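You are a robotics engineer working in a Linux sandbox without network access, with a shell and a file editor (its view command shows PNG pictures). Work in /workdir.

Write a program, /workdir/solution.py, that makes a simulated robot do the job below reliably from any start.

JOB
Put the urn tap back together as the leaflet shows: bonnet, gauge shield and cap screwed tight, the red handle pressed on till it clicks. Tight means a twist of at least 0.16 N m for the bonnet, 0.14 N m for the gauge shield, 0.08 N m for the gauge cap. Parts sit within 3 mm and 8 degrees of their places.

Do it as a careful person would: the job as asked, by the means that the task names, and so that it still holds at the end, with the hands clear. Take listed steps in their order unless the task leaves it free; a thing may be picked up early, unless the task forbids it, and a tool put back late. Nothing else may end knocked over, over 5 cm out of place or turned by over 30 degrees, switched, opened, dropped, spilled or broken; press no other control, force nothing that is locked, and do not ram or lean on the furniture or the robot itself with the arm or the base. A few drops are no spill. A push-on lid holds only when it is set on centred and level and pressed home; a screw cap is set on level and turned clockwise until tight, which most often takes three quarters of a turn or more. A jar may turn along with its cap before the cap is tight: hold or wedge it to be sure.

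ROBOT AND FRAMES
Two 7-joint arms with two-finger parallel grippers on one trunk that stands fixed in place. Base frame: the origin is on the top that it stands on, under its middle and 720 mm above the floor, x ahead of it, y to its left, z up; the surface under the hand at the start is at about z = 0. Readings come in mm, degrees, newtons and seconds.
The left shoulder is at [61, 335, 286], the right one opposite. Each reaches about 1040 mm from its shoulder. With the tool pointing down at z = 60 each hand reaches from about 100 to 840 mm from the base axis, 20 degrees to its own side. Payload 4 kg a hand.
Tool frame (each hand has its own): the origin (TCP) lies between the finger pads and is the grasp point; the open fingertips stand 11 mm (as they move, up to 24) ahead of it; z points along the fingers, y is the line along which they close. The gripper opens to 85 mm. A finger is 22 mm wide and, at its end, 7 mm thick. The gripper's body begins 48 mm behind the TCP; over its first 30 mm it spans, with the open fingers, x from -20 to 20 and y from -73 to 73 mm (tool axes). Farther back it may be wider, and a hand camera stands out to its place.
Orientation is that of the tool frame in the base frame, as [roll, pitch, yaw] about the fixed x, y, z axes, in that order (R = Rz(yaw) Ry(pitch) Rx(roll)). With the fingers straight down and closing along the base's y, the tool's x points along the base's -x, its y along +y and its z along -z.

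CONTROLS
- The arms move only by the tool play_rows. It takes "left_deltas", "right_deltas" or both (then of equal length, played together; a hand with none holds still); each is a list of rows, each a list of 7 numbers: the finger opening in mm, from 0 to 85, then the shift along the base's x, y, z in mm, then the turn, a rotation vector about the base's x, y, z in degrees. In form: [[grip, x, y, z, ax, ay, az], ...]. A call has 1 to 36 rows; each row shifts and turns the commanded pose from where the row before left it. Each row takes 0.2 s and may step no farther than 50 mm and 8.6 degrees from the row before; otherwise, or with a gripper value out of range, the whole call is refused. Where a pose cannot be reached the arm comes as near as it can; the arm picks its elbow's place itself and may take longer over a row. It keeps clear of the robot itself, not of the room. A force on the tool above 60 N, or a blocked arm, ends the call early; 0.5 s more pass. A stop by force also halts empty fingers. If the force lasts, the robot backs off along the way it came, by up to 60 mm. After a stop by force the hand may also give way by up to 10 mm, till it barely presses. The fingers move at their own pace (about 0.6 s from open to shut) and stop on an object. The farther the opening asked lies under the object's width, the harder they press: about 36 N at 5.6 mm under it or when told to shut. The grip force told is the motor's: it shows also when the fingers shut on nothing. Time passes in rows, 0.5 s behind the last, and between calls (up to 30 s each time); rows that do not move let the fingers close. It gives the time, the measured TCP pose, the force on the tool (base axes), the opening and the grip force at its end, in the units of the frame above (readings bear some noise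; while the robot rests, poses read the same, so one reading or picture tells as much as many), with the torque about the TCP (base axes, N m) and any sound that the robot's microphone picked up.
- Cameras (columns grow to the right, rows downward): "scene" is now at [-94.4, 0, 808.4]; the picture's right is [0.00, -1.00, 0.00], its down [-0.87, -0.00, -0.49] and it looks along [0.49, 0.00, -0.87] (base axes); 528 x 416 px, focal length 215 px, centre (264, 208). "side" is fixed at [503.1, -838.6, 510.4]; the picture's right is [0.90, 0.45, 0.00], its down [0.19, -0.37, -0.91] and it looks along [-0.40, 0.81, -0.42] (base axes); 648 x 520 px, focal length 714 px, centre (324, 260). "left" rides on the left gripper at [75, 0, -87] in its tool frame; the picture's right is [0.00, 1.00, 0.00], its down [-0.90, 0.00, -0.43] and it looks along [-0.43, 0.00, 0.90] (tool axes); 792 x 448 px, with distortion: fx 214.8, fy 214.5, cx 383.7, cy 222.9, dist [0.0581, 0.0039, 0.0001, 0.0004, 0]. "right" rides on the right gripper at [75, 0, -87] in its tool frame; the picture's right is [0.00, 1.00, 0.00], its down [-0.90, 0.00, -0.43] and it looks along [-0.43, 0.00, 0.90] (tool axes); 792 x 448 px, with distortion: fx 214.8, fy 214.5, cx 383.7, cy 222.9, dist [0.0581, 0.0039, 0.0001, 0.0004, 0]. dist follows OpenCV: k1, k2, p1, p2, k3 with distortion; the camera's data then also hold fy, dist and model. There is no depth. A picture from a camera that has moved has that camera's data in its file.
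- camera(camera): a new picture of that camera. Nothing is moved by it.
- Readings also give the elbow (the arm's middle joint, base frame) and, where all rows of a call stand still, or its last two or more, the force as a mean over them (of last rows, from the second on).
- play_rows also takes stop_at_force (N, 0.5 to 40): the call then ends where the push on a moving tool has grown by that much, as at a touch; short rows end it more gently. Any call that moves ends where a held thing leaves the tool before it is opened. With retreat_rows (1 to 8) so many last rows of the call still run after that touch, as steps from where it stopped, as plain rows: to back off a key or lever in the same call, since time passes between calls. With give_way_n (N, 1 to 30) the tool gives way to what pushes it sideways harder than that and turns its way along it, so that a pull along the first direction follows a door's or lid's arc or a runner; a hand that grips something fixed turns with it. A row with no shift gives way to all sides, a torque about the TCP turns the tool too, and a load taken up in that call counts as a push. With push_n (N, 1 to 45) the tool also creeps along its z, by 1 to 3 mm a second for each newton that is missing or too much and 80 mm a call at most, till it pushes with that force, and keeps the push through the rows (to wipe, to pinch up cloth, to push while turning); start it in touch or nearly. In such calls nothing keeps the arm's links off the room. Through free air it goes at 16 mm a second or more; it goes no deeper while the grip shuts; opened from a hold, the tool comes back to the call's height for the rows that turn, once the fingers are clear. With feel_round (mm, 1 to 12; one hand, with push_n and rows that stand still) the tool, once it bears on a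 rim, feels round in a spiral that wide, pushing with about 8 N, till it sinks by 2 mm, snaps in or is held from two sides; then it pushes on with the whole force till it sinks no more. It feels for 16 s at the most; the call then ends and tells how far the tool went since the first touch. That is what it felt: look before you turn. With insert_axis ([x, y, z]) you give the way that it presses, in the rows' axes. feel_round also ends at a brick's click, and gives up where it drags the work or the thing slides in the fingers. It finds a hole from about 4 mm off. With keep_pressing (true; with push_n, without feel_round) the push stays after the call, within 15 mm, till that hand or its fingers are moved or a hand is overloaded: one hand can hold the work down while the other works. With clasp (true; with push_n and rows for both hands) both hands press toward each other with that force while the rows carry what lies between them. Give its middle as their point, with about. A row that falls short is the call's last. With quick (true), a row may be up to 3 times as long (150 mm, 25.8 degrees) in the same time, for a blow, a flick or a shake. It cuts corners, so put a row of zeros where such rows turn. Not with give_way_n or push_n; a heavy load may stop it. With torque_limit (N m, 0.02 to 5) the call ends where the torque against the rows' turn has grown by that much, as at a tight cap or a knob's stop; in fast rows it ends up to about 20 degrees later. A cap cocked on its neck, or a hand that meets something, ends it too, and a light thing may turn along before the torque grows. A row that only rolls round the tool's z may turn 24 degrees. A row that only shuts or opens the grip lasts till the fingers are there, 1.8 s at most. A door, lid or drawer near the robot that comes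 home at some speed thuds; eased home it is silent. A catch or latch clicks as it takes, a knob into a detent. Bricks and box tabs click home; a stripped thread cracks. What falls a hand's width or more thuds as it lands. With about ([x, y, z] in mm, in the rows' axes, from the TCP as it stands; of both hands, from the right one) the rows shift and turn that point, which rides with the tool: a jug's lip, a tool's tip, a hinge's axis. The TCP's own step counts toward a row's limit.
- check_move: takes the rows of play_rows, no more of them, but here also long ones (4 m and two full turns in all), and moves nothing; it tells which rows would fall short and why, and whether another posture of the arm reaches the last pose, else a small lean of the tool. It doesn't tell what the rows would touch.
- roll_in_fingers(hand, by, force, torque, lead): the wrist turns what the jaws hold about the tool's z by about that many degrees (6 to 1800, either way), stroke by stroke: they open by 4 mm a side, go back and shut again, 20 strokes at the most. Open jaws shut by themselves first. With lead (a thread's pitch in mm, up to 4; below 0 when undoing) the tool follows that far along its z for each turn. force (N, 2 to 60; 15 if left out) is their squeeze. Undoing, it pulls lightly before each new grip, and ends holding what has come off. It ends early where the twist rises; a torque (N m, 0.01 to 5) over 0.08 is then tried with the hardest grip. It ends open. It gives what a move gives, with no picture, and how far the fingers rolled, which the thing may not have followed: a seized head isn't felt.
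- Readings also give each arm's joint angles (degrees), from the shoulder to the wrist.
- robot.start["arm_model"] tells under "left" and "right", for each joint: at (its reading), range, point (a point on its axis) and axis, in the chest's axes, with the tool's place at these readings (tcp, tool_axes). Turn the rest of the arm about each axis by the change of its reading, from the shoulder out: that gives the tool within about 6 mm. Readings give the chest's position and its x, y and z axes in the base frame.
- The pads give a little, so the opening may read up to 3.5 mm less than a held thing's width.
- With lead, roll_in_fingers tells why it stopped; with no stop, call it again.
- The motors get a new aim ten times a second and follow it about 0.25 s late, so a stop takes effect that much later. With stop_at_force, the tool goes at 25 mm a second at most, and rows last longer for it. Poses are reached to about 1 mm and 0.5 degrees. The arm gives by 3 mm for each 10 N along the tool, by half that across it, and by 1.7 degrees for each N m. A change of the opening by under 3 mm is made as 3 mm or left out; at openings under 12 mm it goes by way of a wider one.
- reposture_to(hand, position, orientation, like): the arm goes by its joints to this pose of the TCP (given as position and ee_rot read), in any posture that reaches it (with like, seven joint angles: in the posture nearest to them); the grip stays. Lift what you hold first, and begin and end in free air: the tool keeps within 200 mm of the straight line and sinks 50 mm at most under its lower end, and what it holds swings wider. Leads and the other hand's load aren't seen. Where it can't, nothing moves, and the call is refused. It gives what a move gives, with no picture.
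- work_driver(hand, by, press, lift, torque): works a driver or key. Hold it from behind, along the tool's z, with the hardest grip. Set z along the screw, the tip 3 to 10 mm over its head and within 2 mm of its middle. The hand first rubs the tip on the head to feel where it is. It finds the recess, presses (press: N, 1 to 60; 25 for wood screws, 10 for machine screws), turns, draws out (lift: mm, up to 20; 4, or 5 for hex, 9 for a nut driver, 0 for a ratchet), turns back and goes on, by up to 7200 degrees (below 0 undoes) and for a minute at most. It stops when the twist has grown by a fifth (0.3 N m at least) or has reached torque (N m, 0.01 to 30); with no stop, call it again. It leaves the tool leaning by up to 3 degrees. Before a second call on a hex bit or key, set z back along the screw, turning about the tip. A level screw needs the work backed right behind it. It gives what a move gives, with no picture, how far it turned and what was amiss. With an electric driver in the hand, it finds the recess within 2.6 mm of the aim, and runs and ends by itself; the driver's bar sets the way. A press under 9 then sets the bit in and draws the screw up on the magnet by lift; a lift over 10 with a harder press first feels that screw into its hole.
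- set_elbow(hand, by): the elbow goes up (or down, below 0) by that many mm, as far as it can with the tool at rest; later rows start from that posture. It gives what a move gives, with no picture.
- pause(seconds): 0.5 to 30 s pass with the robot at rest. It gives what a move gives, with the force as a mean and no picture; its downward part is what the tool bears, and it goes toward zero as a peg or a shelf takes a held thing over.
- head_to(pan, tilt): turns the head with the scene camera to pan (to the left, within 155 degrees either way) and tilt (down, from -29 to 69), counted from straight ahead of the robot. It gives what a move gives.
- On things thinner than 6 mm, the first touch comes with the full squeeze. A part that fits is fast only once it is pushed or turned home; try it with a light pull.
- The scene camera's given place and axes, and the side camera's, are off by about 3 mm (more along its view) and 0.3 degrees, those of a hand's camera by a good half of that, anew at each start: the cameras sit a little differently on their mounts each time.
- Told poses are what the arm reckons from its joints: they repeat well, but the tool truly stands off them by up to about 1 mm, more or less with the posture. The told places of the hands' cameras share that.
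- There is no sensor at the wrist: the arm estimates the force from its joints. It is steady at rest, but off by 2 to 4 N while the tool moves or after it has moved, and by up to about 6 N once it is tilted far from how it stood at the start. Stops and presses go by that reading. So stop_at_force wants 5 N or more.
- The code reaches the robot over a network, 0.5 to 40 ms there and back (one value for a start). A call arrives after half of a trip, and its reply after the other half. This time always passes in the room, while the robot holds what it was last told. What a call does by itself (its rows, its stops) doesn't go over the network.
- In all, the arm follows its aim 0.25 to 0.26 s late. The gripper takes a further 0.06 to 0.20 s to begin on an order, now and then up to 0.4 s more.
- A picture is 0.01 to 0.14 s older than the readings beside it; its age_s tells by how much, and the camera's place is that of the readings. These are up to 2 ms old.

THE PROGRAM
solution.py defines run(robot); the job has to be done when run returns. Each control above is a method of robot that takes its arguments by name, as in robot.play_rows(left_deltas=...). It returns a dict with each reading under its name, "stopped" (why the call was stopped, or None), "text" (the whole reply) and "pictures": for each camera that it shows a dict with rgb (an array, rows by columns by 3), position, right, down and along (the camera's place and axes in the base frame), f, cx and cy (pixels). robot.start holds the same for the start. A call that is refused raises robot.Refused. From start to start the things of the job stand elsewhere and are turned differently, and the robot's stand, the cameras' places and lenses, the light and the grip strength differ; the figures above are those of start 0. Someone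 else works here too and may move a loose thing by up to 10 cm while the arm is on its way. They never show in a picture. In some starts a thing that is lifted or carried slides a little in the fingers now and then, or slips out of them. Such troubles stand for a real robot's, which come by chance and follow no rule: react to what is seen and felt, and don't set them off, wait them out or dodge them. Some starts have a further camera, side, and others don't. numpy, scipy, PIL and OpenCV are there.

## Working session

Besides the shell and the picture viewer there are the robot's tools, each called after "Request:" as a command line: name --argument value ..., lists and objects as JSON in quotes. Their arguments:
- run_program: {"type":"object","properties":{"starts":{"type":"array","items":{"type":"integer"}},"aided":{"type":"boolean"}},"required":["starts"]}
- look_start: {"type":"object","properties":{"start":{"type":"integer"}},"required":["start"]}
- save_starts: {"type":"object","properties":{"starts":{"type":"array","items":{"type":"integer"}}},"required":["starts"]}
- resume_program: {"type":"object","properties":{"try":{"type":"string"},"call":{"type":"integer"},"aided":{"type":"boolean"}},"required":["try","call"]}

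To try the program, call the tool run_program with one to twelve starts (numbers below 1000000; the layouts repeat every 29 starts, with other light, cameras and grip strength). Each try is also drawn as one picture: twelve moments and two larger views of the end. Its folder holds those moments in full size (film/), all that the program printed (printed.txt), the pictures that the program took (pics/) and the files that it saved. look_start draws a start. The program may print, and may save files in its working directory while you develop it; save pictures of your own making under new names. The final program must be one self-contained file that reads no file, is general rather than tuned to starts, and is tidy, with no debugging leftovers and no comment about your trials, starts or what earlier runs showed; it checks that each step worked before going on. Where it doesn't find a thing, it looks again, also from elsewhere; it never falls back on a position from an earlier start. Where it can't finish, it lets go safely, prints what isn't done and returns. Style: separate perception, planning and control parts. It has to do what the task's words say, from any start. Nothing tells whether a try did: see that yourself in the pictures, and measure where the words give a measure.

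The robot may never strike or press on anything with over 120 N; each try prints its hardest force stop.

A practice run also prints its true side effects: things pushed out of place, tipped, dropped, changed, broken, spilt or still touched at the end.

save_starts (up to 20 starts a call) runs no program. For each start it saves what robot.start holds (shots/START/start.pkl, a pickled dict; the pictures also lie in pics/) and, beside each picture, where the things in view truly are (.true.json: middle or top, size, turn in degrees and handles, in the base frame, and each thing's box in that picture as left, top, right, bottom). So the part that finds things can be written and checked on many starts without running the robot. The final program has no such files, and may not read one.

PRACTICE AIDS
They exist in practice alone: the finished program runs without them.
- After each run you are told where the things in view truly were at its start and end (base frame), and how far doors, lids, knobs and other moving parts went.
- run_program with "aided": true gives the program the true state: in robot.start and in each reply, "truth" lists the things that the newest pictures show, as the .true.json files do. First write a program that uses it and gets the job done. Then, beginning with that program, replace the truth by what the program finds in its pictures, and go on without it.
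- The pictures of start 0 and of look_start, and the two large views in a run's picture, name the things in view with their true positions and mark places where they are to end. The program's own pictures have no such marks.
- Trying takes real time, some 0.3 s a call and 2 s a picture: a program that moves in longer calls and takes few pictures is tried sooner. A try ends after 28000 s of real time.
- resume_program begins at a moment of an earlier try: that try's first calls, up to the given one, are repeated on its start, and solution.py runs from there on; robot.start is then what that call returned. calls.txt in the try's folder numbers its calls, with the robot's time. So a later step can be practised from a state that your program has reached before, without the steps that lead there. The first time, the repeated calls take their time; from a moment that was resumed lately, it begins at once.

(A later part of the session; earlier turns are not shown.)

```bash
cd /workdir && ls && wc -l src/*.py && cat mk.sh && cat src/a_geometry.py src/b_shapes.py
```

```text
dev.py
e1.py
e10.py
e11.py
e12.py
e2.py
e3.py
e4.py
e5.py
e6.py
e7.py
e8.py
e9.py
explib.py
gripcal.pkl
k.py
mk.sh
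mkexp.py
pics
runs
sheet.py
shots
show.py
solution.py
src
start0
surv.py
t1.py
t10.py
t11.py
t12.py
t13.py
t14.py
t15.py
t16.py
t2.py
t3.py
t4.py
t5.py
t6.py
t7.py
t8.py
t9.py
tab.py
tab2.py
tapfit.pkl
v
   99 src/a_geometry.py
  109 src/b_shapes.py
   94 src/c_models.py
   92 src/d_view.py
   93 src/e_fit.py
   74 src/f_colour.py
   73 src/g_find.py
   93 src/h_kin.py
   96 src/m_arm.py
  823 total
cat src/*.py dev.py > k.py
"""Reassemble the urn tap with a two-armed robot, in the order of its leaflet.

Lengths are in mm, angles in degrees, places in the robot's base frame unless said otherwise.
Sections: geometry and models, perception, planning, control, the job.
"""
from copy import copy
from dataclasses import dataclass, field

import cv2
import numpy as np
from scipy import ndimage
from scipy.spatial.transform import Rotation

# ======================================================================================
# Geometry
# ======================================================================================

HANDS = ("left", "right")
X, Y, Z = np.eye(3)


def unit(v):
    v = np.asarray(v, float)
    return v / np.maximum(np.linalg.norm(v, axis=-1, keepdims=True), 1e-12)


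def turn(axis, degrees):
    """Rotation matrix about an axis."""
    return Rotation.from_rotvec(unit(axis) * np.radians(degrees)).as_matrix()


def heading(degrees):
    """Level unit vector."""
    return np.array([np.cos(np.radians(degrees)), np.sin(np.radians(degrees)), 0.0])


def bearing(v):
    return np.degrees(np.arctan2(v[1], v[0]))


def wrap(degrees, period=360.0):
    return (degrees + period / 2) % period - period / 2


def angle_between(a, b):
    return np.degrees(np.arccos(np.clip(unit(a) @ unit(b), -1, 1)))


def swing(a, b):
    """The shortest rotation that takes direction a to direction b."""
    axis = np.cross(a, b)
    if np.linalg.norm(axis) < 1e-9:
        axis = np.cross(a, X if abs(a[0]) < 0.9 else Y)
    return turn(axis, angle_between(a, b))


@dataclass(frozen=True)
class Pose:
    """A frame: origin p, and axes as the columns of R."""
    p: np.ndarray
    R: np.ndarray = field(default_factory=lambda: np.eye(3))

    def __matmul__(self, other):
        return Pose(self.p + self.R @ other.p, self.R @ other.R)

    def inverse(self):
        return Pose(-self.R.T @ self.p, self.R.T)

    def apply(self, points):
        return np.asarray(points, float) @ self.R.T + self.p

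    def local(self, points):
        return (np.asarray(points, float) - self.p) @ self.R

    def shifted(self, by):
        return Pose(self.p + by, self.R)

    def turned(self, R, about=None):
        about = self.p if about is None else about
        return Pose(about + R @ (self.p - about), R @ self.R)

    def toward(self, other, share):
        """The pose that far along the straight way to another."""
        spin = Rotation.from_matrix(other.R @ self.R.T).as_rotvec()
        return Pose(self.p + share * (other.p - self.p), Rotation.from_rotvec(share * spin).as_matrix() @ self.R)

    def gap(self, other):
        """Distance and angle to another pose."""
        return np.linalg.norm(other.p - self.p), np.degrees(Rotation.from_matrix(other.R @ self.R.T).magnitude())

    @property
    def axis(self):
        return self.R[:, 2]


def tool_down(yaw):
    """Tool axes with the fingers straight down and the hand's camera on the side that yaw names."""
    return np.column_stack([heading(yaw), heading(yaw - 90), -Z])


# ======================================================================================
# Shapes
# ======================================================================================


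def line_samples(a, b, spacing):
    """Points along a straight edge, with their tangents."""
    a, b = np.asarray(a, float), np.asarray(b, float)
    n = max(int(np.linalg.norm(b - a) / spacing), 1)
    return a + (np.arange(n)[:, None] + 0.5) / n * (b - a), np.tile(unit(b - a), (n, 1))


def ring_samples(radius, height, spacing):
    """Points round a circle about z, with their tangents."""
    a = np.linspace(0, 2 * np.pi, max(int(2 * np.pi * radius / spacing), 12), endpoint=False)
    return (np.column_stack([radius * np.cos(a), radius * np.sin(a), np.full(len(a), height)]),
            np.column_stack([-np.sin(a), np.cos(a), 0 * a]))


def joined(samples):
    return tuple(np.concatenate(column) for column in zip(*samples))


class Lathe:
    """A body turned about z. Outline and bore are lists of (height, radius), from below."""

    def __init__(self, outline, bore=(), rings=None, sides=True):
        self.outline = np.array(outline, float)
        self.bore = np.array(bore, float).reshape(-1, 2)
        ends = self.outline[[0, -1], 0]
        self.rings = rings or list(outline) + [(h, r) for h, r in bore if h in ends]
        self.sides = sides

    def radius(self, height):
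        return np.interp(height, *self.outline.T, left=-1, right=-1)

    def inside(self, points):
        r, h = np.hypot(points[..., 0], points[..., 1]), points[..., 2]
        solid = r < self.radius(h)
        return solid & (r > np.interp(h, *self.bore.T, left=-1, right=-1)) if len(self.bore) else solid

    def edges(self, eye, spacing):
        """The sharp rings, and the lines where the side turns away from an eye."""
        samples = [ring_samples(r, h, spacing) for h, r in self.rings]
        for (h0, r0), (h1, r1) in zip(self.outline, self.outline[1:]):
            if self.sides and h1 - h0 > spacing:
                cosine = (r0 + (r1 - r0) / (h1 - h0) * (eye[2] - h0)) / max(np.hypot(*eye[:2]), 1e-6)
                for side in (-1, 1) if abs(cosine) < 1 else ():
                    out = heading(bearing(eye) + side * np.degrees(np.arccos(cosine)))
                    samples.append(line_samples(r0 * out + h0 * Z, r1 * out + h1 * Z, spacing))
        return joined(samples)

    def hulls(self):
        """Convex pieces, each as its corner points."""
        around = np.array([heading(a) for a in range(0, 360, 20)])
        return [np.vstack([r0 * around + h0 * Z, r1 * around + h1 * Z])
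                for (h0, r0), (h1, r1) in zip(self.outline, self.outline[1:]) if h1 > h0]


class Block:
    """A box from corner low to corner high; its width along x may flare toward the top."""

    def __init__(self, low, high, flare=0.0):
        self.low, self.high, self.flare = np.array(low, float), np.array(high, float), flare
        self.corners = np.array([[x + side * flare * top, y, z] for side, x in ((-1, low[0]), (1, high[0]))
                                 for y in (low[1], high[1]) for top, z in enumerate((low[2], high[2]))], float)

    def inside(self, points):
        more = self.flare * (points[..., 2:] - self.low[2]) / (self.high[2] - self.low[2]) * X
        return ((points > self.low - more) & (points < self.high + more)).all(-1)

    def edges(self, eye, spacing):
        return joined(line_samples(self.corners[i], self.corners[i | bit], spacing)
                      for i in range(8) for bit in (1, 2, 4) if not i & bit)

    def hulls(self):
        return [self.corners]


class Shape:
    """A thing made of pieces, each with its pose. Plain pieces hide edges but show none."""

    def __init__(self, *pieces, plain=(), spacing=1.2):
        def placed(group):
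            return [piece if isinstance(piece, tuple) else (piece, Pose(np.zeros(3))) for piece in group]
        self.drawn, self.spacing = placed(pieces), spacing
        self.pieces = self.drawn + placed(plain)
        self.hulls = [pose.apply(hull) for piece, pose in self.pieces for hull in piece.hulls()]
        self.corners = np.vstack(self.hulls or [np.zeros((0, 3))])

    def inside(self, points):
        return np.any([piece.inside(pose.local(points)) for piece, pose in self.pieces], axis=0)

    def hides(self, points, eye):
        """Whether the thing stands between points and an eye."""
        steps = np.concatenate([np.arange(0.7, 12, 1.2), np.arange(12, 130, 2.5)])
        return self.inside(points[:, None] + unit(eye - points)[:, None] * steps[:, None]).any(1)

    def edges(self, eye):
        """Points and tangents of the edges that an eye sees."""
        samples = []
        for piece, pose in self.drawn:
            points, tangents = piece.edges(pose.local(eye), self.spacing)
            samples.append((pose.apply(points), tangents @ pose.R.T))
        points, tangents = joined(samples)
        seen = ~self.hides(points, eye)
        return points[seen], tangents[seen]
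```

```bash
cd /workdir && cat src/c_models.py src/d_view.py src/e_fit.py
```

```text
def at(x=0.0, y=0.0, z=0.0, R=np.eye(3)):
    return Pose(np.array([x, y, z], float), R)


def ring(radius, low, high, bore=None):
    """An upright cylinder of which only the top face gives sharp edges."""
    return Lathe([(low, radius), (high, radius)], [(high - 12, bore), (high, bore)] if bore else (),
                 rings=[(high, r) for r in (radius, bore) if r], sides=False)


WIDE_RIM, NARROW_RIM, NARROW_X = 72.0, 90.0, 67.9

TAP = Shape(Block([-33.9, -33.4, 0], [135, 33.4, 6.5]), Block([106.5, -19.5, 7], [117.3, 19.5, 71.5]),
            ring(15.3, 40, WIDE_RIM, 12.1), (ring(11.9, 40, NARROW_RIM, 8.1), at(NARROW_X)),
            *[(ring(4.7, 6, 12), at(x, y)) for x in (-24.1, 126.8) for y in (-25, 25)],
            plain=[(Lathe([(0, 11), (105, 11)]), at(z=48, R=turn(Y, 90))), Block([96, -16, 32], [106, 16, 64]),
                   Lathe([(18, 8), (40, 8)])], spacing=2.0)
TUBE_IN_BLOCK = at(25, 0, 4)
BLOCK = Shape(Block([-50, -20, 0], [50, 20, 18]), (ring(4.2, 6, 18), at(-25)),
              (Lathe([(14, 7), (100, 7)], rings=[(100, 7)]), TUBE_IN_BLOCK), spacing=2.0)


@dataclass
class Kind:
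    """What is known of a thing beforehand."""
    label: str
    shape: Shape
    colour: str
    width: float  # across it, where it is gripped
    grip: tuple = (0, 0)  # the stretch of its height that may be gripped
    squeeze: float = 0.0  # the opening to ask for
    dip: float = 0.0  # how far its axis slopes when it lies
    two_ended: bool = False  # either end may be up

    def __post_init__(self):
        corners = self.shape.corners
        self.height, self.radius = corners[:, 2].max(), np.hypot(corners[:, 0], corners[:, 1]).max()
        self.middle = self.height / 2 * Z

    def resting(self, tilt, place=(0, 0), yaw=0.0):
        """Its pose on the table, upright (0), lying (90) or upside down (180), with its middle over a place."""
        R = turn(Z, yaw) @ turn(Y, tilt + self.dip * (tilt == 90)) @ turn(Z, 90 * (tilt == 90))
        return Pose(np.array([*(place[:2] - (R @ self.middle)[:2]), -(self.shape.corners @ R[2]).min()]), R)


PARTS = dict(
    cup=Kind("seat cup", Shape(Lathe([(0, 8.5), (3, 10.6), (22, 10.6)], [(6, 5.2), (22, 5.2)])),
             "blue", 21.2, (14, 22), squeeze=16),
    stem=Kind("valve stem", Shape(Lathe(
        [(0, 3.1), (2, 4), (14, 4), (14, 7.9), (17.3, 7.9), (17.3, 4), (50.7, 4), (52.5, 3.1)],
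        rings=[(0, 3.1), (14, 7.9), (17.3, 7.9), (17.3, 4), (52.3, 3.3)])), "green", 8, (27, 50), dip=6.7),
    spring=Kind("valve spring", Shape(Lathe([(0, 7.2), (16, 7.2)], [(0, 5.3), (16, 5.3)])),
                "metal", 14.8, (4, 16), squeeze=8, two_ended=True),
    bonnet=Kind("bonnet", Shape(Lathe([(0, 20.2), (23, 20.3), (41.5, 14)], [(0, 16.5), (14, 16.5), (28, 4.6), (41.5, 4.6)],
                                      rings=[(0, 20.2), (0, 16.5), (41.5, 14), (41.5, 4.6)])),
                "black", 40.4, (8, 23), squeeze=30),
    handle=Kind("tap handle", Shape(Lathe([(0, 10), (16.2, 10)], [(0, 5), (12, 5)]),
                                    Block([-6.9, -4.7, 16.2], [6.9, 4.7, 49.4], 3.7)), "red", 20, (9.5, 17), dip=8.7),
    seal=Kind("gauge seal", Shape(Lathe([(0, 7), (8, 7)], [(0, 3), (8, 3)]), spacing=0.8),
              "orange", 14, (4, 8), squeeze=8, two_ended=True),
    tube=Kind("sight tube", Shape(Lathe([(0, 7), (100, 7)], [(0, 5.3), (100, 5.3)])),
              "glass", 14, (72, 98), squeeze=10, two_ended=True),
    shield=Kind("gauge shield", Shape(Lathe([(0, 15.8), (14, 15.8), (14, 11.8), (96, 11.8)],
                                            [(0, 12.5), (14, 12.5), (14, 8.5), (96, 8.5)])),
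                "metal", 23.4, (70, 94), dip=2.8),
    cap=Kind("gauge cap", Shape(Lathe([(0, 15.7), (13.5, 15.7), (15, 14.2)], [(0, 12.8), (11, 12.8)],
                                      rings=[(0, 15.7), (0, 12.8), (15, 14.2)])), "yellow", 31.4, (3, 14)),
)
BODY_KIND, BLOCK_KIND = Kind("tap body", TAP, "navy", 67), Kind("draining block", BLOCK, "white", 40)

FINGER_EDGES = np.array([
    [[10.32, 48.62, 8.04], [9.83, 42.35, 8.48]], [[8.15, 42.65, 10.84], [-4.46, 42.65, 11.04]],
    [[-11.2, 42.65, 5.08], [-11.26, 42.65, -23.98]], [[10.17, 49.48, 2.24], [11.1, 48.51, 7.34]],
    [[6.67, 55.95, -21.04], [6.93, 55.62, -5.07]], [[16.74, 33.31, -62.78], [16.71, 40.26, -54.6]],
    [[9.62, 14.66, -48.32], [9.47, 7.72, -48.25]], [[9.65, 6.94, -48.6], [9.55, 0.95, -50.16]],
    [[6.19, 66.94, -32.74], [6.69, 60.49, -30.93]], [[-12.43, 62.28, -39.45], [-12.41, 60.82, -50.65]],
    [[7.62, 22.65, -53.93], [7.76, 20.14, -51.74]], [[7.53, 19.47, -51.19], [7.52, 16.09, -49.72]],
    [[11.52, 72.04, -56.12], [11.49, 74.04, -40.6]]])


def fingertips(opening):
    """How far the fingertips stand ahead of the TCP."""
    return np.sqrt(57.5 ** 2 - (37 - (85.4 - opening) / 2) ** 2) - 33


def finger_blocks(opening):
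    """Pads, knuckles and links of both fingers, in the tool frame."""
    tip, y = fingertips(opening), opening / 2
    one = [([-11, y, tip - 8], [11, y + 8, tip]), ([-11, y, tip - 38], [11, y + 13, tip - 8]),
           ([-20, y, tip - 58], [20, y + 32, tip - 38]), ([-20, 0, -95], [20, max(y + 32, 64), tip - 58])]
    return [Block(low, high) for low, high in one] + [
        Block([low[0], -high[1], low[2]], [high[0], -low[1], high[2]]) for low, high in one]

class View:
    """A picture with the pinhole camera that took it."""

    def __init__(self, picture, pose=None):
        self.rgb = np.asarray(picture["rgb"], np.uint8)
        self.pose = pose or self.told_pose(picture)
        self.focal = np.array([picture["f"], picture.get("fy", picture["f"])], float)
        self.centre = np.array([picture["cx"], picture["cy"]], float) - 0.5
        self.dist = np.array(picture.get("dist", np.zeros(5)), float)
        self.slopes, self.colours = None, {}
        self.covered = np.zeros(self.rgb.shape[:2], np.uint8)

    @staticmethod
    def told_pose(picture):
        axes = np.column_stack([picture["right"], picture["down"], picture["along"]])
        return Pose(np.array(picture["position"], float), Rotation.from_matrix(axes).as_matrix())

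    def project(self, points):
        """Pixels of points; those behind the camera or far off its axis land outside the picture."""
        c = self.pose.local(points)
        x, y = np.moveaxis(np.clip(c[..., :2] / np.maximum(c[..., 2:], 1e-3), -4, 4), -1, 0)
        k1, k2, p1, p2, k3 = self.dist
        r2 = x * x + y * y
        grow = 1 + r2 * (k1 + r2 * (k2 + r2 * k3))
        bent = np.stack([x * grow + 2 * p1 * x * y + p2 * (r2 + 2 * x * x),
                         y * grow + 2 * p2 * x * y + p1 * (r2 + 2 * y * y)], -1)
        return np.where(c[..., 2:] > 1, bent * self.focal + self.centre, -1e3)

    def rays(self, pixels):
        matrix = np.array([[self.focal[0], 0, self.centre[0]], [0, self.focal[1], self.centre[1]], [0, 0, 1]])
        flat = cv2.undistortPointsIter(np.asarray(pixels, float).reshape(-1, 1, 2), matrix, self.dist, None, None,
                                       (cv2.TERM_CRITERIA_COUNT, 30, 0))[:, 0]
        return unit(np.column_stack([flat, np.ones(len(flat))]) @ self.pose.R.T)

    def on_level(self, pixels, z):
        """Where the rays of pixels meet the level z."""
        rays = self.rays(pixels)
        return self.pose.p + rays * (z - self.pose.p[2]) / np.minimum(rays[:, 2:], -1e-3)

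    def sees(self, pixels, border=3):
        return ((pixels > border) & (pixels < np.array(self.rgb.shape[1::-1]) - 1 - border)).all(-1)

    def draw(self, mask, hulls):
        """Fill the outlines of convex pieces into a mask."""
        for hull in hulls:
            pixels = self.project(hull)
            pixels = pixels[pixels[:, 0] > -999]
            if len(pixels) > 2:
                cv2.fillConvexPoly(mask, cv2.convexHull(np.round(pixels * 8).astype(np.int32)), 1, shift=3)
        return mask

    def cover(self, hulls):
        """The same view, less what these convex pieces stand in front of."""
        view = copy(self)
        view.covered = self.covered | cv2.dilate(self.draw(np.zeros_like(self.covered), hulls), np.ones((5, 5)))
        return view

    def shows(self, points):
        pixels = self.project(points)
        inside = self.sees(pixels)
        column, row = np.moveaxis(np.round(pixels * inside[..., None]).astype(int), -1, 0)
        return inside & (self.covered[row, column] == 0)

    def normals(self, points, tangents):
        """Pixels of edge points, and the edges' normals in the picture."""
        pixels = self.project(points)
        along = unit(self.project(points + 0.2 * tangents) - pixels)
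        return pixels, along[:, ::-1] * [1, -1]

    def steepness(self, pixels, normals):
        """How fast the colour changes across edges at pixels (any shape that ends in points by 2)."""
        if self.slopes is None:
            smooth = cv2.GaussianBlur(self.rgb.astype(np.float32), (0, 0), 0.6)
            self.slopes = [cv2.Scharr(smooth, cv2.CV_32F, *order) / 32 for order in ((1, 0), (0, 1))]
        grid = pixels.reshape(-1, len(normals), 2).astype(np.float32)
        dx, dy = (cv2.remap(slope, grid, None, cv2.INTER_CUBIC) for slope in self.slopes)
        across = np.linalg.norm(dx * normals[:, :1] + dy * normals[:, 1:], axis=-1)
        along = np.linalg.norm(dx * normals[:, 1:] - dy * normals[:, :1], axis=-1)
        return np.maximum(across - 0.5 * along, 0).reshape(pixels.shape[:-1])

    def nearest_edges(self, pixels, normals, reach):
        """How far along its normal the picture's edge lies from each pixel, and how clear it is (0 to 1)."""
        steps = np.arange(-reach - 0.25, reach + 0.3, 0.25)
        steep = self.steepness(pixels + steps[:, None, None] * normals, normals)
        before, here, after = steep[:-2], steep[1:-1], steep[2:]
        peaks = np.where((here >= before) & (here > after), here, 0)
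        best = (np.sqrt(peaks) * np.exp(-0.5 * (steps[1:-1, None] / reach) ** 2)).argmax(0), np.arange(len(pixels))
        bend = np.maximum(2 * here[best] - before[best] - after[best], 1e-6)
        offsets = steps[1:-1][best[0]] + 0.125 * np.clip((after[best] - before[best]) / bend, -1, 1)
        return offsets, np.clip((peaks[best] - 3) / 12, 0, 1)



@dataclass
class Match:
    """A fitted pose, with the share of the shape's edges that the pictures bear out, and how many those are."""
    pose: Pose
    score: float = 0.0
    edges: int = 0

    @property
    def merit(self):
        return (self.score - 0.25) * np.sqrt(self.edges)


def fit(shape, guess, views, spread, pivot=np.zeros(3), axes=np.eye(3), reaches=(4, 3, 2, 1.5, 1.2, 1.2), keep=None):
    """Move a shape until its edges lie on those in the pictures.

    spread tells how far the guess may be off: three shifts along axes, and three turns about them at the shape's pivot.
    keep, if given, picks the edge points (in the shape's frame) that are to count.
    """
    centre, state = guess.apply(pivot), np.zeros(6)
    spread = np.maximum(np.array(spread, float), 1e-3)
    pose, score = guess, 0.0
    for reach in reaches:
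        slopes, offsets, clarity = [], [], []
        for view in views:
            points, tangents = shape.edges(pose.local(view.pose.p))
            wanted = view.shows(pose.apply(points)) & (keep(points) if keep else True)
            if wanted.sum() < 6:
                continue
            points = pose.apply(points[wanted])
            pixels, normals = view.normals(points, tangents[wanted] @ pose.R.T)
            offset, clear = view.nearest_edges(pixels, normals, reach)
            push = np.column_stack([((view.project(points + 0.1 * a) - pixels) * normals).sum(1) / 0.1 for a in axes.T])
            lever = np.radians((points - pose.apply(pivot)) @ axes)
            slopes.append(np.hstack([push, np.cross(lever, push)]))
            offsets.append(offset)
            clarity.append(clear)
        if not slopes:
            return Match(guess)
        slopes, offsets, clarity = np.vstack(slopes), np.concatenate(offsets), np.concatenate(clarity)
        step, noise = np.zeros(6), 0.25 ** 2 * max(len(offsets) / 25, 1)
        for _ in range(4):
            weights = clarity / (1 + ((offsets - slopes @ step) / max(reach / 3, 0.4)) ** 2) ** 2 / noise
            step = np.linalg.solve(slopes.T @ (slopes * weights[:, None]) + np.diag(spread ** -2),
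                                   slopes.T @ (weights * offsets) - state / spread ** 2)
        state += step
        spin = Rotation.from_rotvec(np.radians(axes @ state[3:])).as_matrix()
        pose = guess.turned(spin, centre).shifted(axes @ state[:3])
        score = np.mean((abs(offsets - slopes @ step) < 0.7) * np.minimum(2 * clarity, 1))
    return Match(pose, score, len(offsets))


def shift_search(shape, guesses, views, shifts):
    """The guess, with one of the shifts added, whose edges lie best on those in the pictures."""
    best, found = -1.0, guesses[0]
    for guess in guesses:
        total, count = np.zeros(len(shifts)), 1e-9
        for view in views:
            points, tangents = shape.edges(guess.local(view.pose.p))
            wanted = np.flatnonzero(view.shows(guess.apply(points)))
            if len(wanted) < 6:
                continue
            wanted = wanted[::len(wanted) // 120 + 1]
            points = guess.apply(points[wanted])
            pixels, normals = view.normals(points, tangents[wanted] @ guess.R.T)
            slopes = np.array([view.project(points + a) - pixels for a in np.eye(3)])
            total += np.sqrt(np.minimum(view.steepness(pixels + np.tensordot(shifts, slopes, 1), normals), 16)).sum(1)
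            count += len(wanted)
        if total.max() / count > best:
            best, found = total.max() / count, guess.shifted(shifts[total.argmax()])
    return found


def level_shifts(reach, step):
    steps = np.arange(-int(reach / step), int(reach / step) + 1) * step
    shifts = np.array([[x, y, 0] for x in steps for y in steps])
    return shifts[np.linalg.norm(shifts, axis=1) <= reach]


def camera_mount(picture, tool):
    """Where a hand's camera sits on its tool, from the outline of the open fingers in its picture."""
    view = View(picture, tool.inverse() @ View.told_pose(picture))
    outline = Shape()
    edges = joined(line_samples(a * side, b * side, np.linalg.norm(b - a) / 8.5)
                   for a, b in FINGER_EDGES for side in ([1, 1, 1], [1, -1, 1]))
    outline.edges = lambda eye: edges
    shifts = np.mgrid[-5:6, -5:6, -5:6].reshape(3, -1).T
    _, normals = view.normals(*edges)
    sharp = np.minimum(view.steepness(view.project(edges[0] + shifts[:, None]), normals), 20).mean(1)
    match = fit(outline, at(*shifts[sharp.argmax()]), [view], [3, 3, 3, 0.15, 0.15, 0.15], pivot=view.pose.p,
                reaches=(3, 2, 1.5, 1.5))
    return match.pose.inverse() @ view.pose, match.score
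```

```bash
cd /workdir && cat src/f_colour.py src/g_find.py src/h_kin.py src/m_arm.py
```

```text
def ramp(values, low, high):
    return np.clip((values - low) / (high - low), 0, 1)


def tints(view):
    """Red and blue over green, and lightness, of each pixel: logarithms, counted from those of the green mat."""
    logs = np.log(cv2.GaussianBlur(view.rgb.astype(np.float32), (0, 0), 0.7) + 8)
    tint = np.dstack([logs[..., 0] - logs[..., 1], logs[..., 2] - logs[..., 1], logs[..., 1]])
    sample = tint[::3, ::3].reshape(-1, 3)
    green = -sample[:, :2].mean(1)
    sample = sample[(green > 0.08) & (green < 0.3) & (abs(sample[:, 0] - sample[:, 1]) < 0.35) & (sample[:, 2] > 4.3)]
    if len(sample) < 50:
        return tint - np.float32([-0.12, -0.18, 4.95])
    counts, *bins = np.histogram2d(sample[:, 0], sample[:, 1], 40, [[-0.5, 0.3]] * 2)
    peak = np.unravel_index(ndimage.gaussian_filter(counts, 1).argmax(), counts.shape)
    near = np.hypot(*(sample[:, :2] - [bins[0][peak[0]], bins[1][peak[1]]]).T) < 0.08
    return tint - np.median(sample[near], 0)


def likeness(view, colour):
    """How well each pixel fits a colour, from 0 to 1."""
    if not view.colours:
        view.colours["tints"] = tints(view)
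    if colour not in view.colours:
        red, blue, light = np.moveaxis(view.colours["tints"], -1, 0)
        strength, hue = np.hypot(red, blue), np.degrees(np.arctan2(blue, red))
        grey = ramp(np.hypot(red - 0.17, blue - 0.08), 0.22, 0.12) * ramp(strength, 0.06, 0.13)
        if colour in HUES:
            middle, spread, least = HUES[colour]
            like = ramp(abs(wrap(hue - middle)), 1.4 * spread, spread) * ramp(strength, 0.6 * least, least)
        elif colour == "bare":
            wood = (np.hypot(red - 0.36, blue + 0.1) < 0.14) & (abs(light) < 0.6)
            like = (strength < 0.09) & (light > -0.7) | cv2.morphologyEx(np.uint8(wood), cv2.MORPH_OPEN, np.ones((9, 9)))
        else:
            like = dict(black=grey * ramp(light, -0.25, -0.55), white=grey * ramp(light, -0.05, 0.15),
                        metal=np.maximum(grey, ramp(light, 0.25, 0.45) * (strength < 0.35)),
                        glass=ramp(light - cv2.medianBlur(np.uint8(np.clip(light * 100 + 128, 0, 255)), 41) / 100 + 1.28,
                                   0.02, 0.08) * (strength < 0.2))[colour]
        view.colours[colour] = np.float32(like)
    return view.colours[colour]


HUES = dict(blue=(140, 14, 0.35), green=(220, 20, 0.35), red=(4, 13, 0.55), orange=(-40, 14, 0.5),
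            yellow=(-70, 11, 0.45), navy=(100, 25, 0.25))  # hue, its spread, least strength


def sampled(view, colour, points):
    """Likeness to a colour where points appear, and whether they do."""
    pixels = view.project(points).astype(np.float32)
    flat = pixels.reshape(-1, pixels.shape[-2], 2)
    shown = cv2.remap(1 - view.covered, flat, None, cv2.INTER_NEAREST).reshape(pixels.shape[:-1]) > 0
    return cv2.remap(likeness(view, colour), flat, None, cv2.INTER_LINEAR).reshape(shown.shape) * shown, shown


CELL = 2.5
GROUND = np.moveaxis(np.mgrid[-130:650:CELL, -620:720:CELL, 0:1], 0, -1)[:, :, 0]


def cell_of(points):
    """Row and column in a map of the table."""
    cells = np.round((np.asarray(points)[..., :2] - GROUND[0, 0, :2]) / CELL).astype(int)
    return tuple(np.moveaxis(np.clip(cells, 0, np.array(GROUND.shape[:2]) - 1), -1, 0))


def colour_map(views, colour, level):
    """A map of the table: how much the views agree that there is this colour at this height."""
    total, weights = 0.0, 1e-9
    for view in views:
        like, shown = sampled(view, colour, GROUND + level * Z)
        weight = shown * (300 / np.linalg.norm(GROUND - view.pose.p, axis=-1)) ** 4
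        total, weights = total + like * weight, weights + weight
    return np.float32(total / weights)


def tilt_of(pose):
    """0 for an upright thing, 90 for one that lies, 180 for one upside down."""
    return 90 * round(angle_between(pose.axis, Z) / 90)


def silhouette_colour(kind, pose, views):
    """How well a thing in this pose would have its colour in the pictures."""
    shares = []
    for view in views:
        mask = view.draw(np.zeros_like(view.covered), [pose.apply(hull) for hull in kind.shape.hulls]) > view.covered
        if mask.any():
            shares.append(likeness(view, kind.colour)[mask].mean())
    return np.mean(shares) if shares else 0.0


def footprint_peaks(kind, tilt, views, allowed, count):
    """Places and yaws where the map of a thing's colour shows a patch with the size of its footprint."""
    pose = kind.resting(tilt)
    corners = pose.apply(kind.shape.corners)
    level = {BODY_KIND.label: 6, BLOCK_KIND.label: 18, "valve stem": 12}.get(kind.label, 0.7 * corners[:, 2].max())
    patch = colour_map(views, kind.colour, level)
    outline = cv2.convexHull(np.float32(corners[:, :2]))[:, 0]
    round_ = np.ptp(np.hypot(*outline.T)) < 1
    reach = int(np.abs(outline).max() * 1.1 / CELL) + 5
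    responses, yaws = [], [0] if round_ else np.arange(0, 360 if kind is BODY_KIND else 180, 10)
    for yaw in yaws:
        inside = np.zeros((2 * reach + 1,) * 2, np.uint8)
        cells = outline @ turn(Z, yaw)[:2, :2].T / CELL + reach
        cv2.fillConvexPoly(inside, np.int32(cells[:, ::-1] * 8), 1, shift=3)
        around = cv2.dilate(inside, np.ones((7, 7))) - inside
        responses.append(cv2.filter2D(patch, -1, np.float32(inside / inside.sum() - around / around.sum())))
    response, which = np.max(responses, 0) * allowed, np.argmax(responses, 0)
    peaks = np.argwhere((response == ndimage.maximum_filter(response, max(reach, 9))) & (response > 0.08))
    peaks = sorted(map(tuple, peaks), key=lambda cell: -response[cell])[:count]
    return [(GROUND[cell], yaws[which[cell]], response[cell]) for cell in peaks if response[cell] > 0.4 * response.max()]


def nearest_views(views, place, count=3):
    seeing = [view for view in views if view.shows(place[None])[0]]
    return sorted(seeing, key=lambda view: np.linalg.norm(view.pose.p - place))[:count]


def settle(kind, guess, views, reach, yaws=(0,)):
    """Fit a thing that rests on the table, from a guess that may be off by reach, or turned by one of the yaws."""
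    middle = guess.apply(kind.middle)
    views = nearest_views(views, middle)
    if not views:
        return Match(guess)
    pixel = np.linalg.norm(views[0].pose.p - middle) / views[0].focal[0]
    guesses = [guess.turned(turn(Z, yaw), middle) for yaw in yaws]
    guess = shift_search(kind.shape, guesses, views, level_shifts(reach, max(pixel, reach / 10)))
    return fit(kind.shape, guess, views, (3, 3, 0.5, 0, 0, 5 * (len(yaws) > 1)), kind.middle, reaches=(2, 1.5, 1.2, 1.2))


def yaws_to_try(kind, tilt):
    if tilt != 90 and np.ptp(kind.shape.corners[:, :2].std(0)) < 0.01:
        return (0,)
    return (-8, -4, 0, 4, 8) if kind.height > 45 else tuple(range(-30, 31, 10))


def detect(kind, views, allowed, tilts):
    """The best match for a thing anywhere in the allowed part of the table, or None."""
    matches = []
    for tilt in tilts:
        for place, yaw, response in footprint_peaks(kind, tilt, views, allowed, 4):
            flips = (0, 180) if tilt == 90 and not kind.two_ended or kind is BLOCK_KIND else (0,)
            for flip in flips:
                match = settle(kind, kind.resting(tilt, place, yaw + flip), views, 8, yaws_to_try(kind, tilt))
                colour = silhouette_colour(kind, match.pose, nearest_views(views, place))
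                matches.append((tilt, response, match, colour))
    return matches

class ArmModel:
    """Kinematics of one seven-joint arm, for many postures at a time."""

    def __init__(self, description, chest):
        self.reference = np.array(description["at"], float)
        self.low, self.high = np.array(description["range"], float).T
        self.points = chest.apply(description["point"])
        self.axes = unit(np.array(description["axis"], float) @ chest.R.T)
        self.tool = chest @ Pose(np.array(description["tcp"], float),
                                 Rotation.from_matrix(np.array(description["tool_axes"]).T).as_matrix())
        points, axes, _, _ = (a[0] for a in self.forward(np.zeros((1, 7))))
        self.foot = points[0] * [1, 1, 0]
        self.shoulder = np.array([*points[0, :2], points[1, 2]])
        self.upper, self.fore = points[3, 2] - points[1, 2], points[5, 2] - points[3, 2]
        self.stretched = self.forward(np.zeros((1, 7)))[3][0]
        self.hand = self.forward(np.zeros((1, 7)))[2][0, 2] - points[5, 2]
        self.signs = np.sign(axes[:, 1] + axes[:, 2])

    def forward(self, q):
        """Joint places, joint axes, tool places and tool axes of postures q (n by 7)."""
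        q = np.radians(np.atleast_2d(q) - self.reference)
        R, p = np.broadcast_to(np.eye(3), (len(q), 3, 3)), np.zeros((len(q), 3))
        points, axes = [], []
        for j in range(7):
            points.append(R @ self.points[j] + p)
            axes.append(R @ self.axes[j])
            K = np.cross(np.eye(3), self.axes[j])
            R = R @ (np.eye(3) + np.sin(q[:, j, None, None]) * K + (1 - np.cos(q[:, j, None, None])) * (K @ K))
            p = points[-1] - R @ self.points[j]
        return np.stack(points, 1), np.stack(axes, 1), R @ self.tool.p + p, R @ self.tool.R

    def pose(self, q):
        _, _, p, R = self.forward(q)
        return Pose(p[0], R[0])

    def follow(self, q, p, R, rounds=4):
        """Postures near q that put the tool at places p with axes R, and whether they do."""
        q, lever = np.array(np.atleast_2d(q), float), 200.0
        for n in range(rounds + 1):
            points, axes, at, has = self.forward(q)
            spin = Rotation.from_matrix(R @ has.transpose(0, 2, 1)).as_rotvec()
            error = np.hstack([p - at, lever * spin])
            if n == rounds:
                return q, np.linalg.norm(error, axis=1) < 1.5
            J = np.concatenate([np.cross(axes, at[:, None] - points), lever * axes], 2)
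            weights = np.linalg.solve(J.transpose(0, 2, 1) @ J + 25.0 * np.eye(6), error[..., None])
            q += np.degrees((J @ weights)[..., 0])

    def solve(self, p, R, swivel):
        """Postures for tool places p and axes R, with the elbow swung from its highest place by swivel."""
        wrist = p - self.hand * R[:, :, 2] - self.shoulder
        span = np.linalg.norm(wrist, axis=1, keepdims=True)
        ahead = unit(wrist)
        side = unit(np.cross(Z, ahead))
        swivel = np.radians(swivel)[:, None]
        outward = np.cross(ahead, side) * np.cos(swivel) + side * np.sin(swivel)
        along = np.clip((self.upper ** 2 - self.fore ** 2 + span ** 2) / (2 * span), -self.upper, self.upper)
        upper = unit(ahead * along + outward * np.sqrt(np.maximum(self.upper ** 2 - along ** 2, 1.0)))
        fore = unit(wrist - upper * self.upper)
        q, frame = np.zeros((len(p), 7)), np.broadcast_to(np.eye(3), R.shape)
        for j, link in ((0, upper), (2, fore), (4, R[:, :, 2])):
            v = np.einsum("nji,nj->ni", frame, link)
            q[:, j], q[:, j + 1] = np.arctan2(v[:, 1], v[:, 0]), np.arccos(np.clip(v[:, 2], -1, 1))
            frame = frame @ Rotation.from_euler("ZY", q[:, j:j + 2]).as_matrix()
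        rest = frame.transpose(0, 2, 1) @ R @ self.stretched.T
        q[:, 6] = np.arctan2(rest[:, 1, 0], rest[:, 0, 0])
        q, reached = self.follow(np.degrees(q) * self.signs, p, R)
        return wrap(q), reached

    def slack(self, q):
        """Degrees to the nearest joint limit."""
        return np.minimum(q - self.low, self.high - q).min(-1)


    def polar(self, pose, twist_near=0.0):
        """A tool pose as the arm has it: the wrist's bearing and distance, the tool's height, lean (two) and twist."""
        wrist = pose.p - self.hand * pose.axis - self.foot
        R = turn(Z, -bearing(wrist)) @ pose.R
        lean = Rotation.from_matrix(swing(-Z, R[:, 2]))
        twist = twist_near + wrap(bearing(lean.inv().apply(R[:, 0])) - twist_near)
        return np.array([bearing(wrist), np.hypot(*wrist[:2]), pose.p[2], *lean.as_rotvec(degrees=True)[:2], twist])

    def unpolar(self, polar):
        way, distance, height, *lean, twist = polar
        R = turn(Z, way) @ Rotation.from_rotvec([*lean, 0], degrees=True).as_matrix() @ tool_down(twist)
        return Pose((self.foot + distance * heading(way) + self.hand * R[:, 2]) * [1, 1, 0] + height * Z, R)

    def arc(self, start, end, twist_near=0.0):
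        """Poses from start to end that go round the arm's foot and do not wind up the wrist."""
        a, b = self.polar(start, twist_near), self.polar(end)
        n = int(np.ceil(max(abs(b - a) / [15, 150, 150, 20, 20, 30]) + 1e-6))
        return [self.unpolar(a + (b - a) * k / n) for k in range(1, n + 1)]


# ======================================================================================
# Control
# ======================================================================================

ROW_SHIFT, ROW_TURN, ROWS_A_CALL = 45.0, 8.4, 36


class Body:
    """The robot with its newest readings."""

    def __init__(self, robot):
        self.robot, self.readings, self.heard = robot, robot.start, []
        chest = Pose(np.array(robot.start["chest position"], float),
                     Rotation.from_matrix(np.array(robot.start["chest axes"], float).T).as_matrix())
        self.arms = {hand: Arm(self, hand, ArmModel(robot.start["arm_model"][hand], chest)) for hand in HANDS}

    def call(self, control, **arguments):
        self.readings = getattr(self.robot, control)(**arguments)
        if self.readings.get("heard"):
            self.heard.append(str(self.readings["heard"]))
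        return self.readings


class Arm:
    """One arm with its gripper and camera."""

    def __init__(self, body, hand, model):
        self.body, self.hand, self.model = body, hand, model
        self.side = 1 if hand == "left" else -1
        self.aim, self.asked_opening = self.pose, min(self.opening, 85.0)
        self.mount, _ = camera_mount(body.robot.start["pictures"][hand], self.pose)

    def reading(self, name):
        return np.array(self.body.readings[f"{self.hand}_{name}"], float)

    @property
    def pose(self):
        return Pose(self.reading("position"), Rotation.from_euler("xyz", self.reading("ee_rot"), True).as_matrix())

    @property
    def opening(self):
        return float(self.reading("width"))

    @property
    def joints(self):
        return self.reading("joint angles")

    def picture(self):
        return View(self.body.robot.camera(camera=self.hand)["pictures"][self.hand], self.pose @ self.mount)

    def rows(self, poses, shift=ROW_SHIFT, spin=ROW_TURN):
        """Rows that lead the commanded pose through poses in straight lines."""
        rows = []
        for start, end in zip([self.aim, *poses], poses):
            move, twist = end.p - start.p, Rotation.from_matrix(end.R @ start.R.T).as_rotvec(degrees=True)
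            n = int(np.ceil(max(np.linalg.norm(move) / shift, np.linalg.norm(twist) / spin, 1e-6)))
            rows += [[float(v) for v in (self.asked_opening, *move / n, *twist / n)]] * n
        return rows

    def reaches(self, *poses):
        """Whether the robot says that it can take the tool through these poses."""
        reply = self.body.robot.check_move(**{f"{self.hand}_deltas": self.rows(poses, 4000, 90)})
        return "every row is in reach" in reply["text"]

    def play(self, rows, **options):
        """Play rows and keep track of the commanded pose; tells why they were stopped, if so."""
        for first in range(0, len(rows), ROWS_A_CALL):
            batch = rows[first:first + ROWS_A_CALL]
            stopped = self.body.call("play_rows", **{f"{self.hand}_deltas": batch}, **options)["stopped"]
            for row in batch:
                self.aim = self.aim.shifted(row[1:4]).turned(Rotation.from_rotvec(row[4:], degrees=True).as_matrix())
            distance, angle = self.aim.gap(self.pose)
            if stopped or distance > 4 or angle > 3 or "push_n" in options:
                self.aim = self.pose
            if stopped:
                return stopped
        return None

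    def move(self, *poses, opening=None, shift=ROW_SHIFT, **options):
        """Go through poses; tells whether the tool got to the last one."""
        if opening is not None:
            self.asked_opening = float(opening)
        stopped = self.play(self.rows(poses, shift), **options)
        distance, angle = self.pose.gap(poses[-1])
        return not stopped and distance < 4 and angle < 3

    def reposture(self, pose, joints):
        try:
            self.body.call("reposture_to", hand=self.hand, position=pose.p.tolist(), like=joints.tolist(),
                           orientation=Rotation.from_matrix(pose.R).as_euler("xyz", degrees=True).tolist())
        except self.body.robot.Refused:
            return False
        self.aim = self.pose
        return True
```

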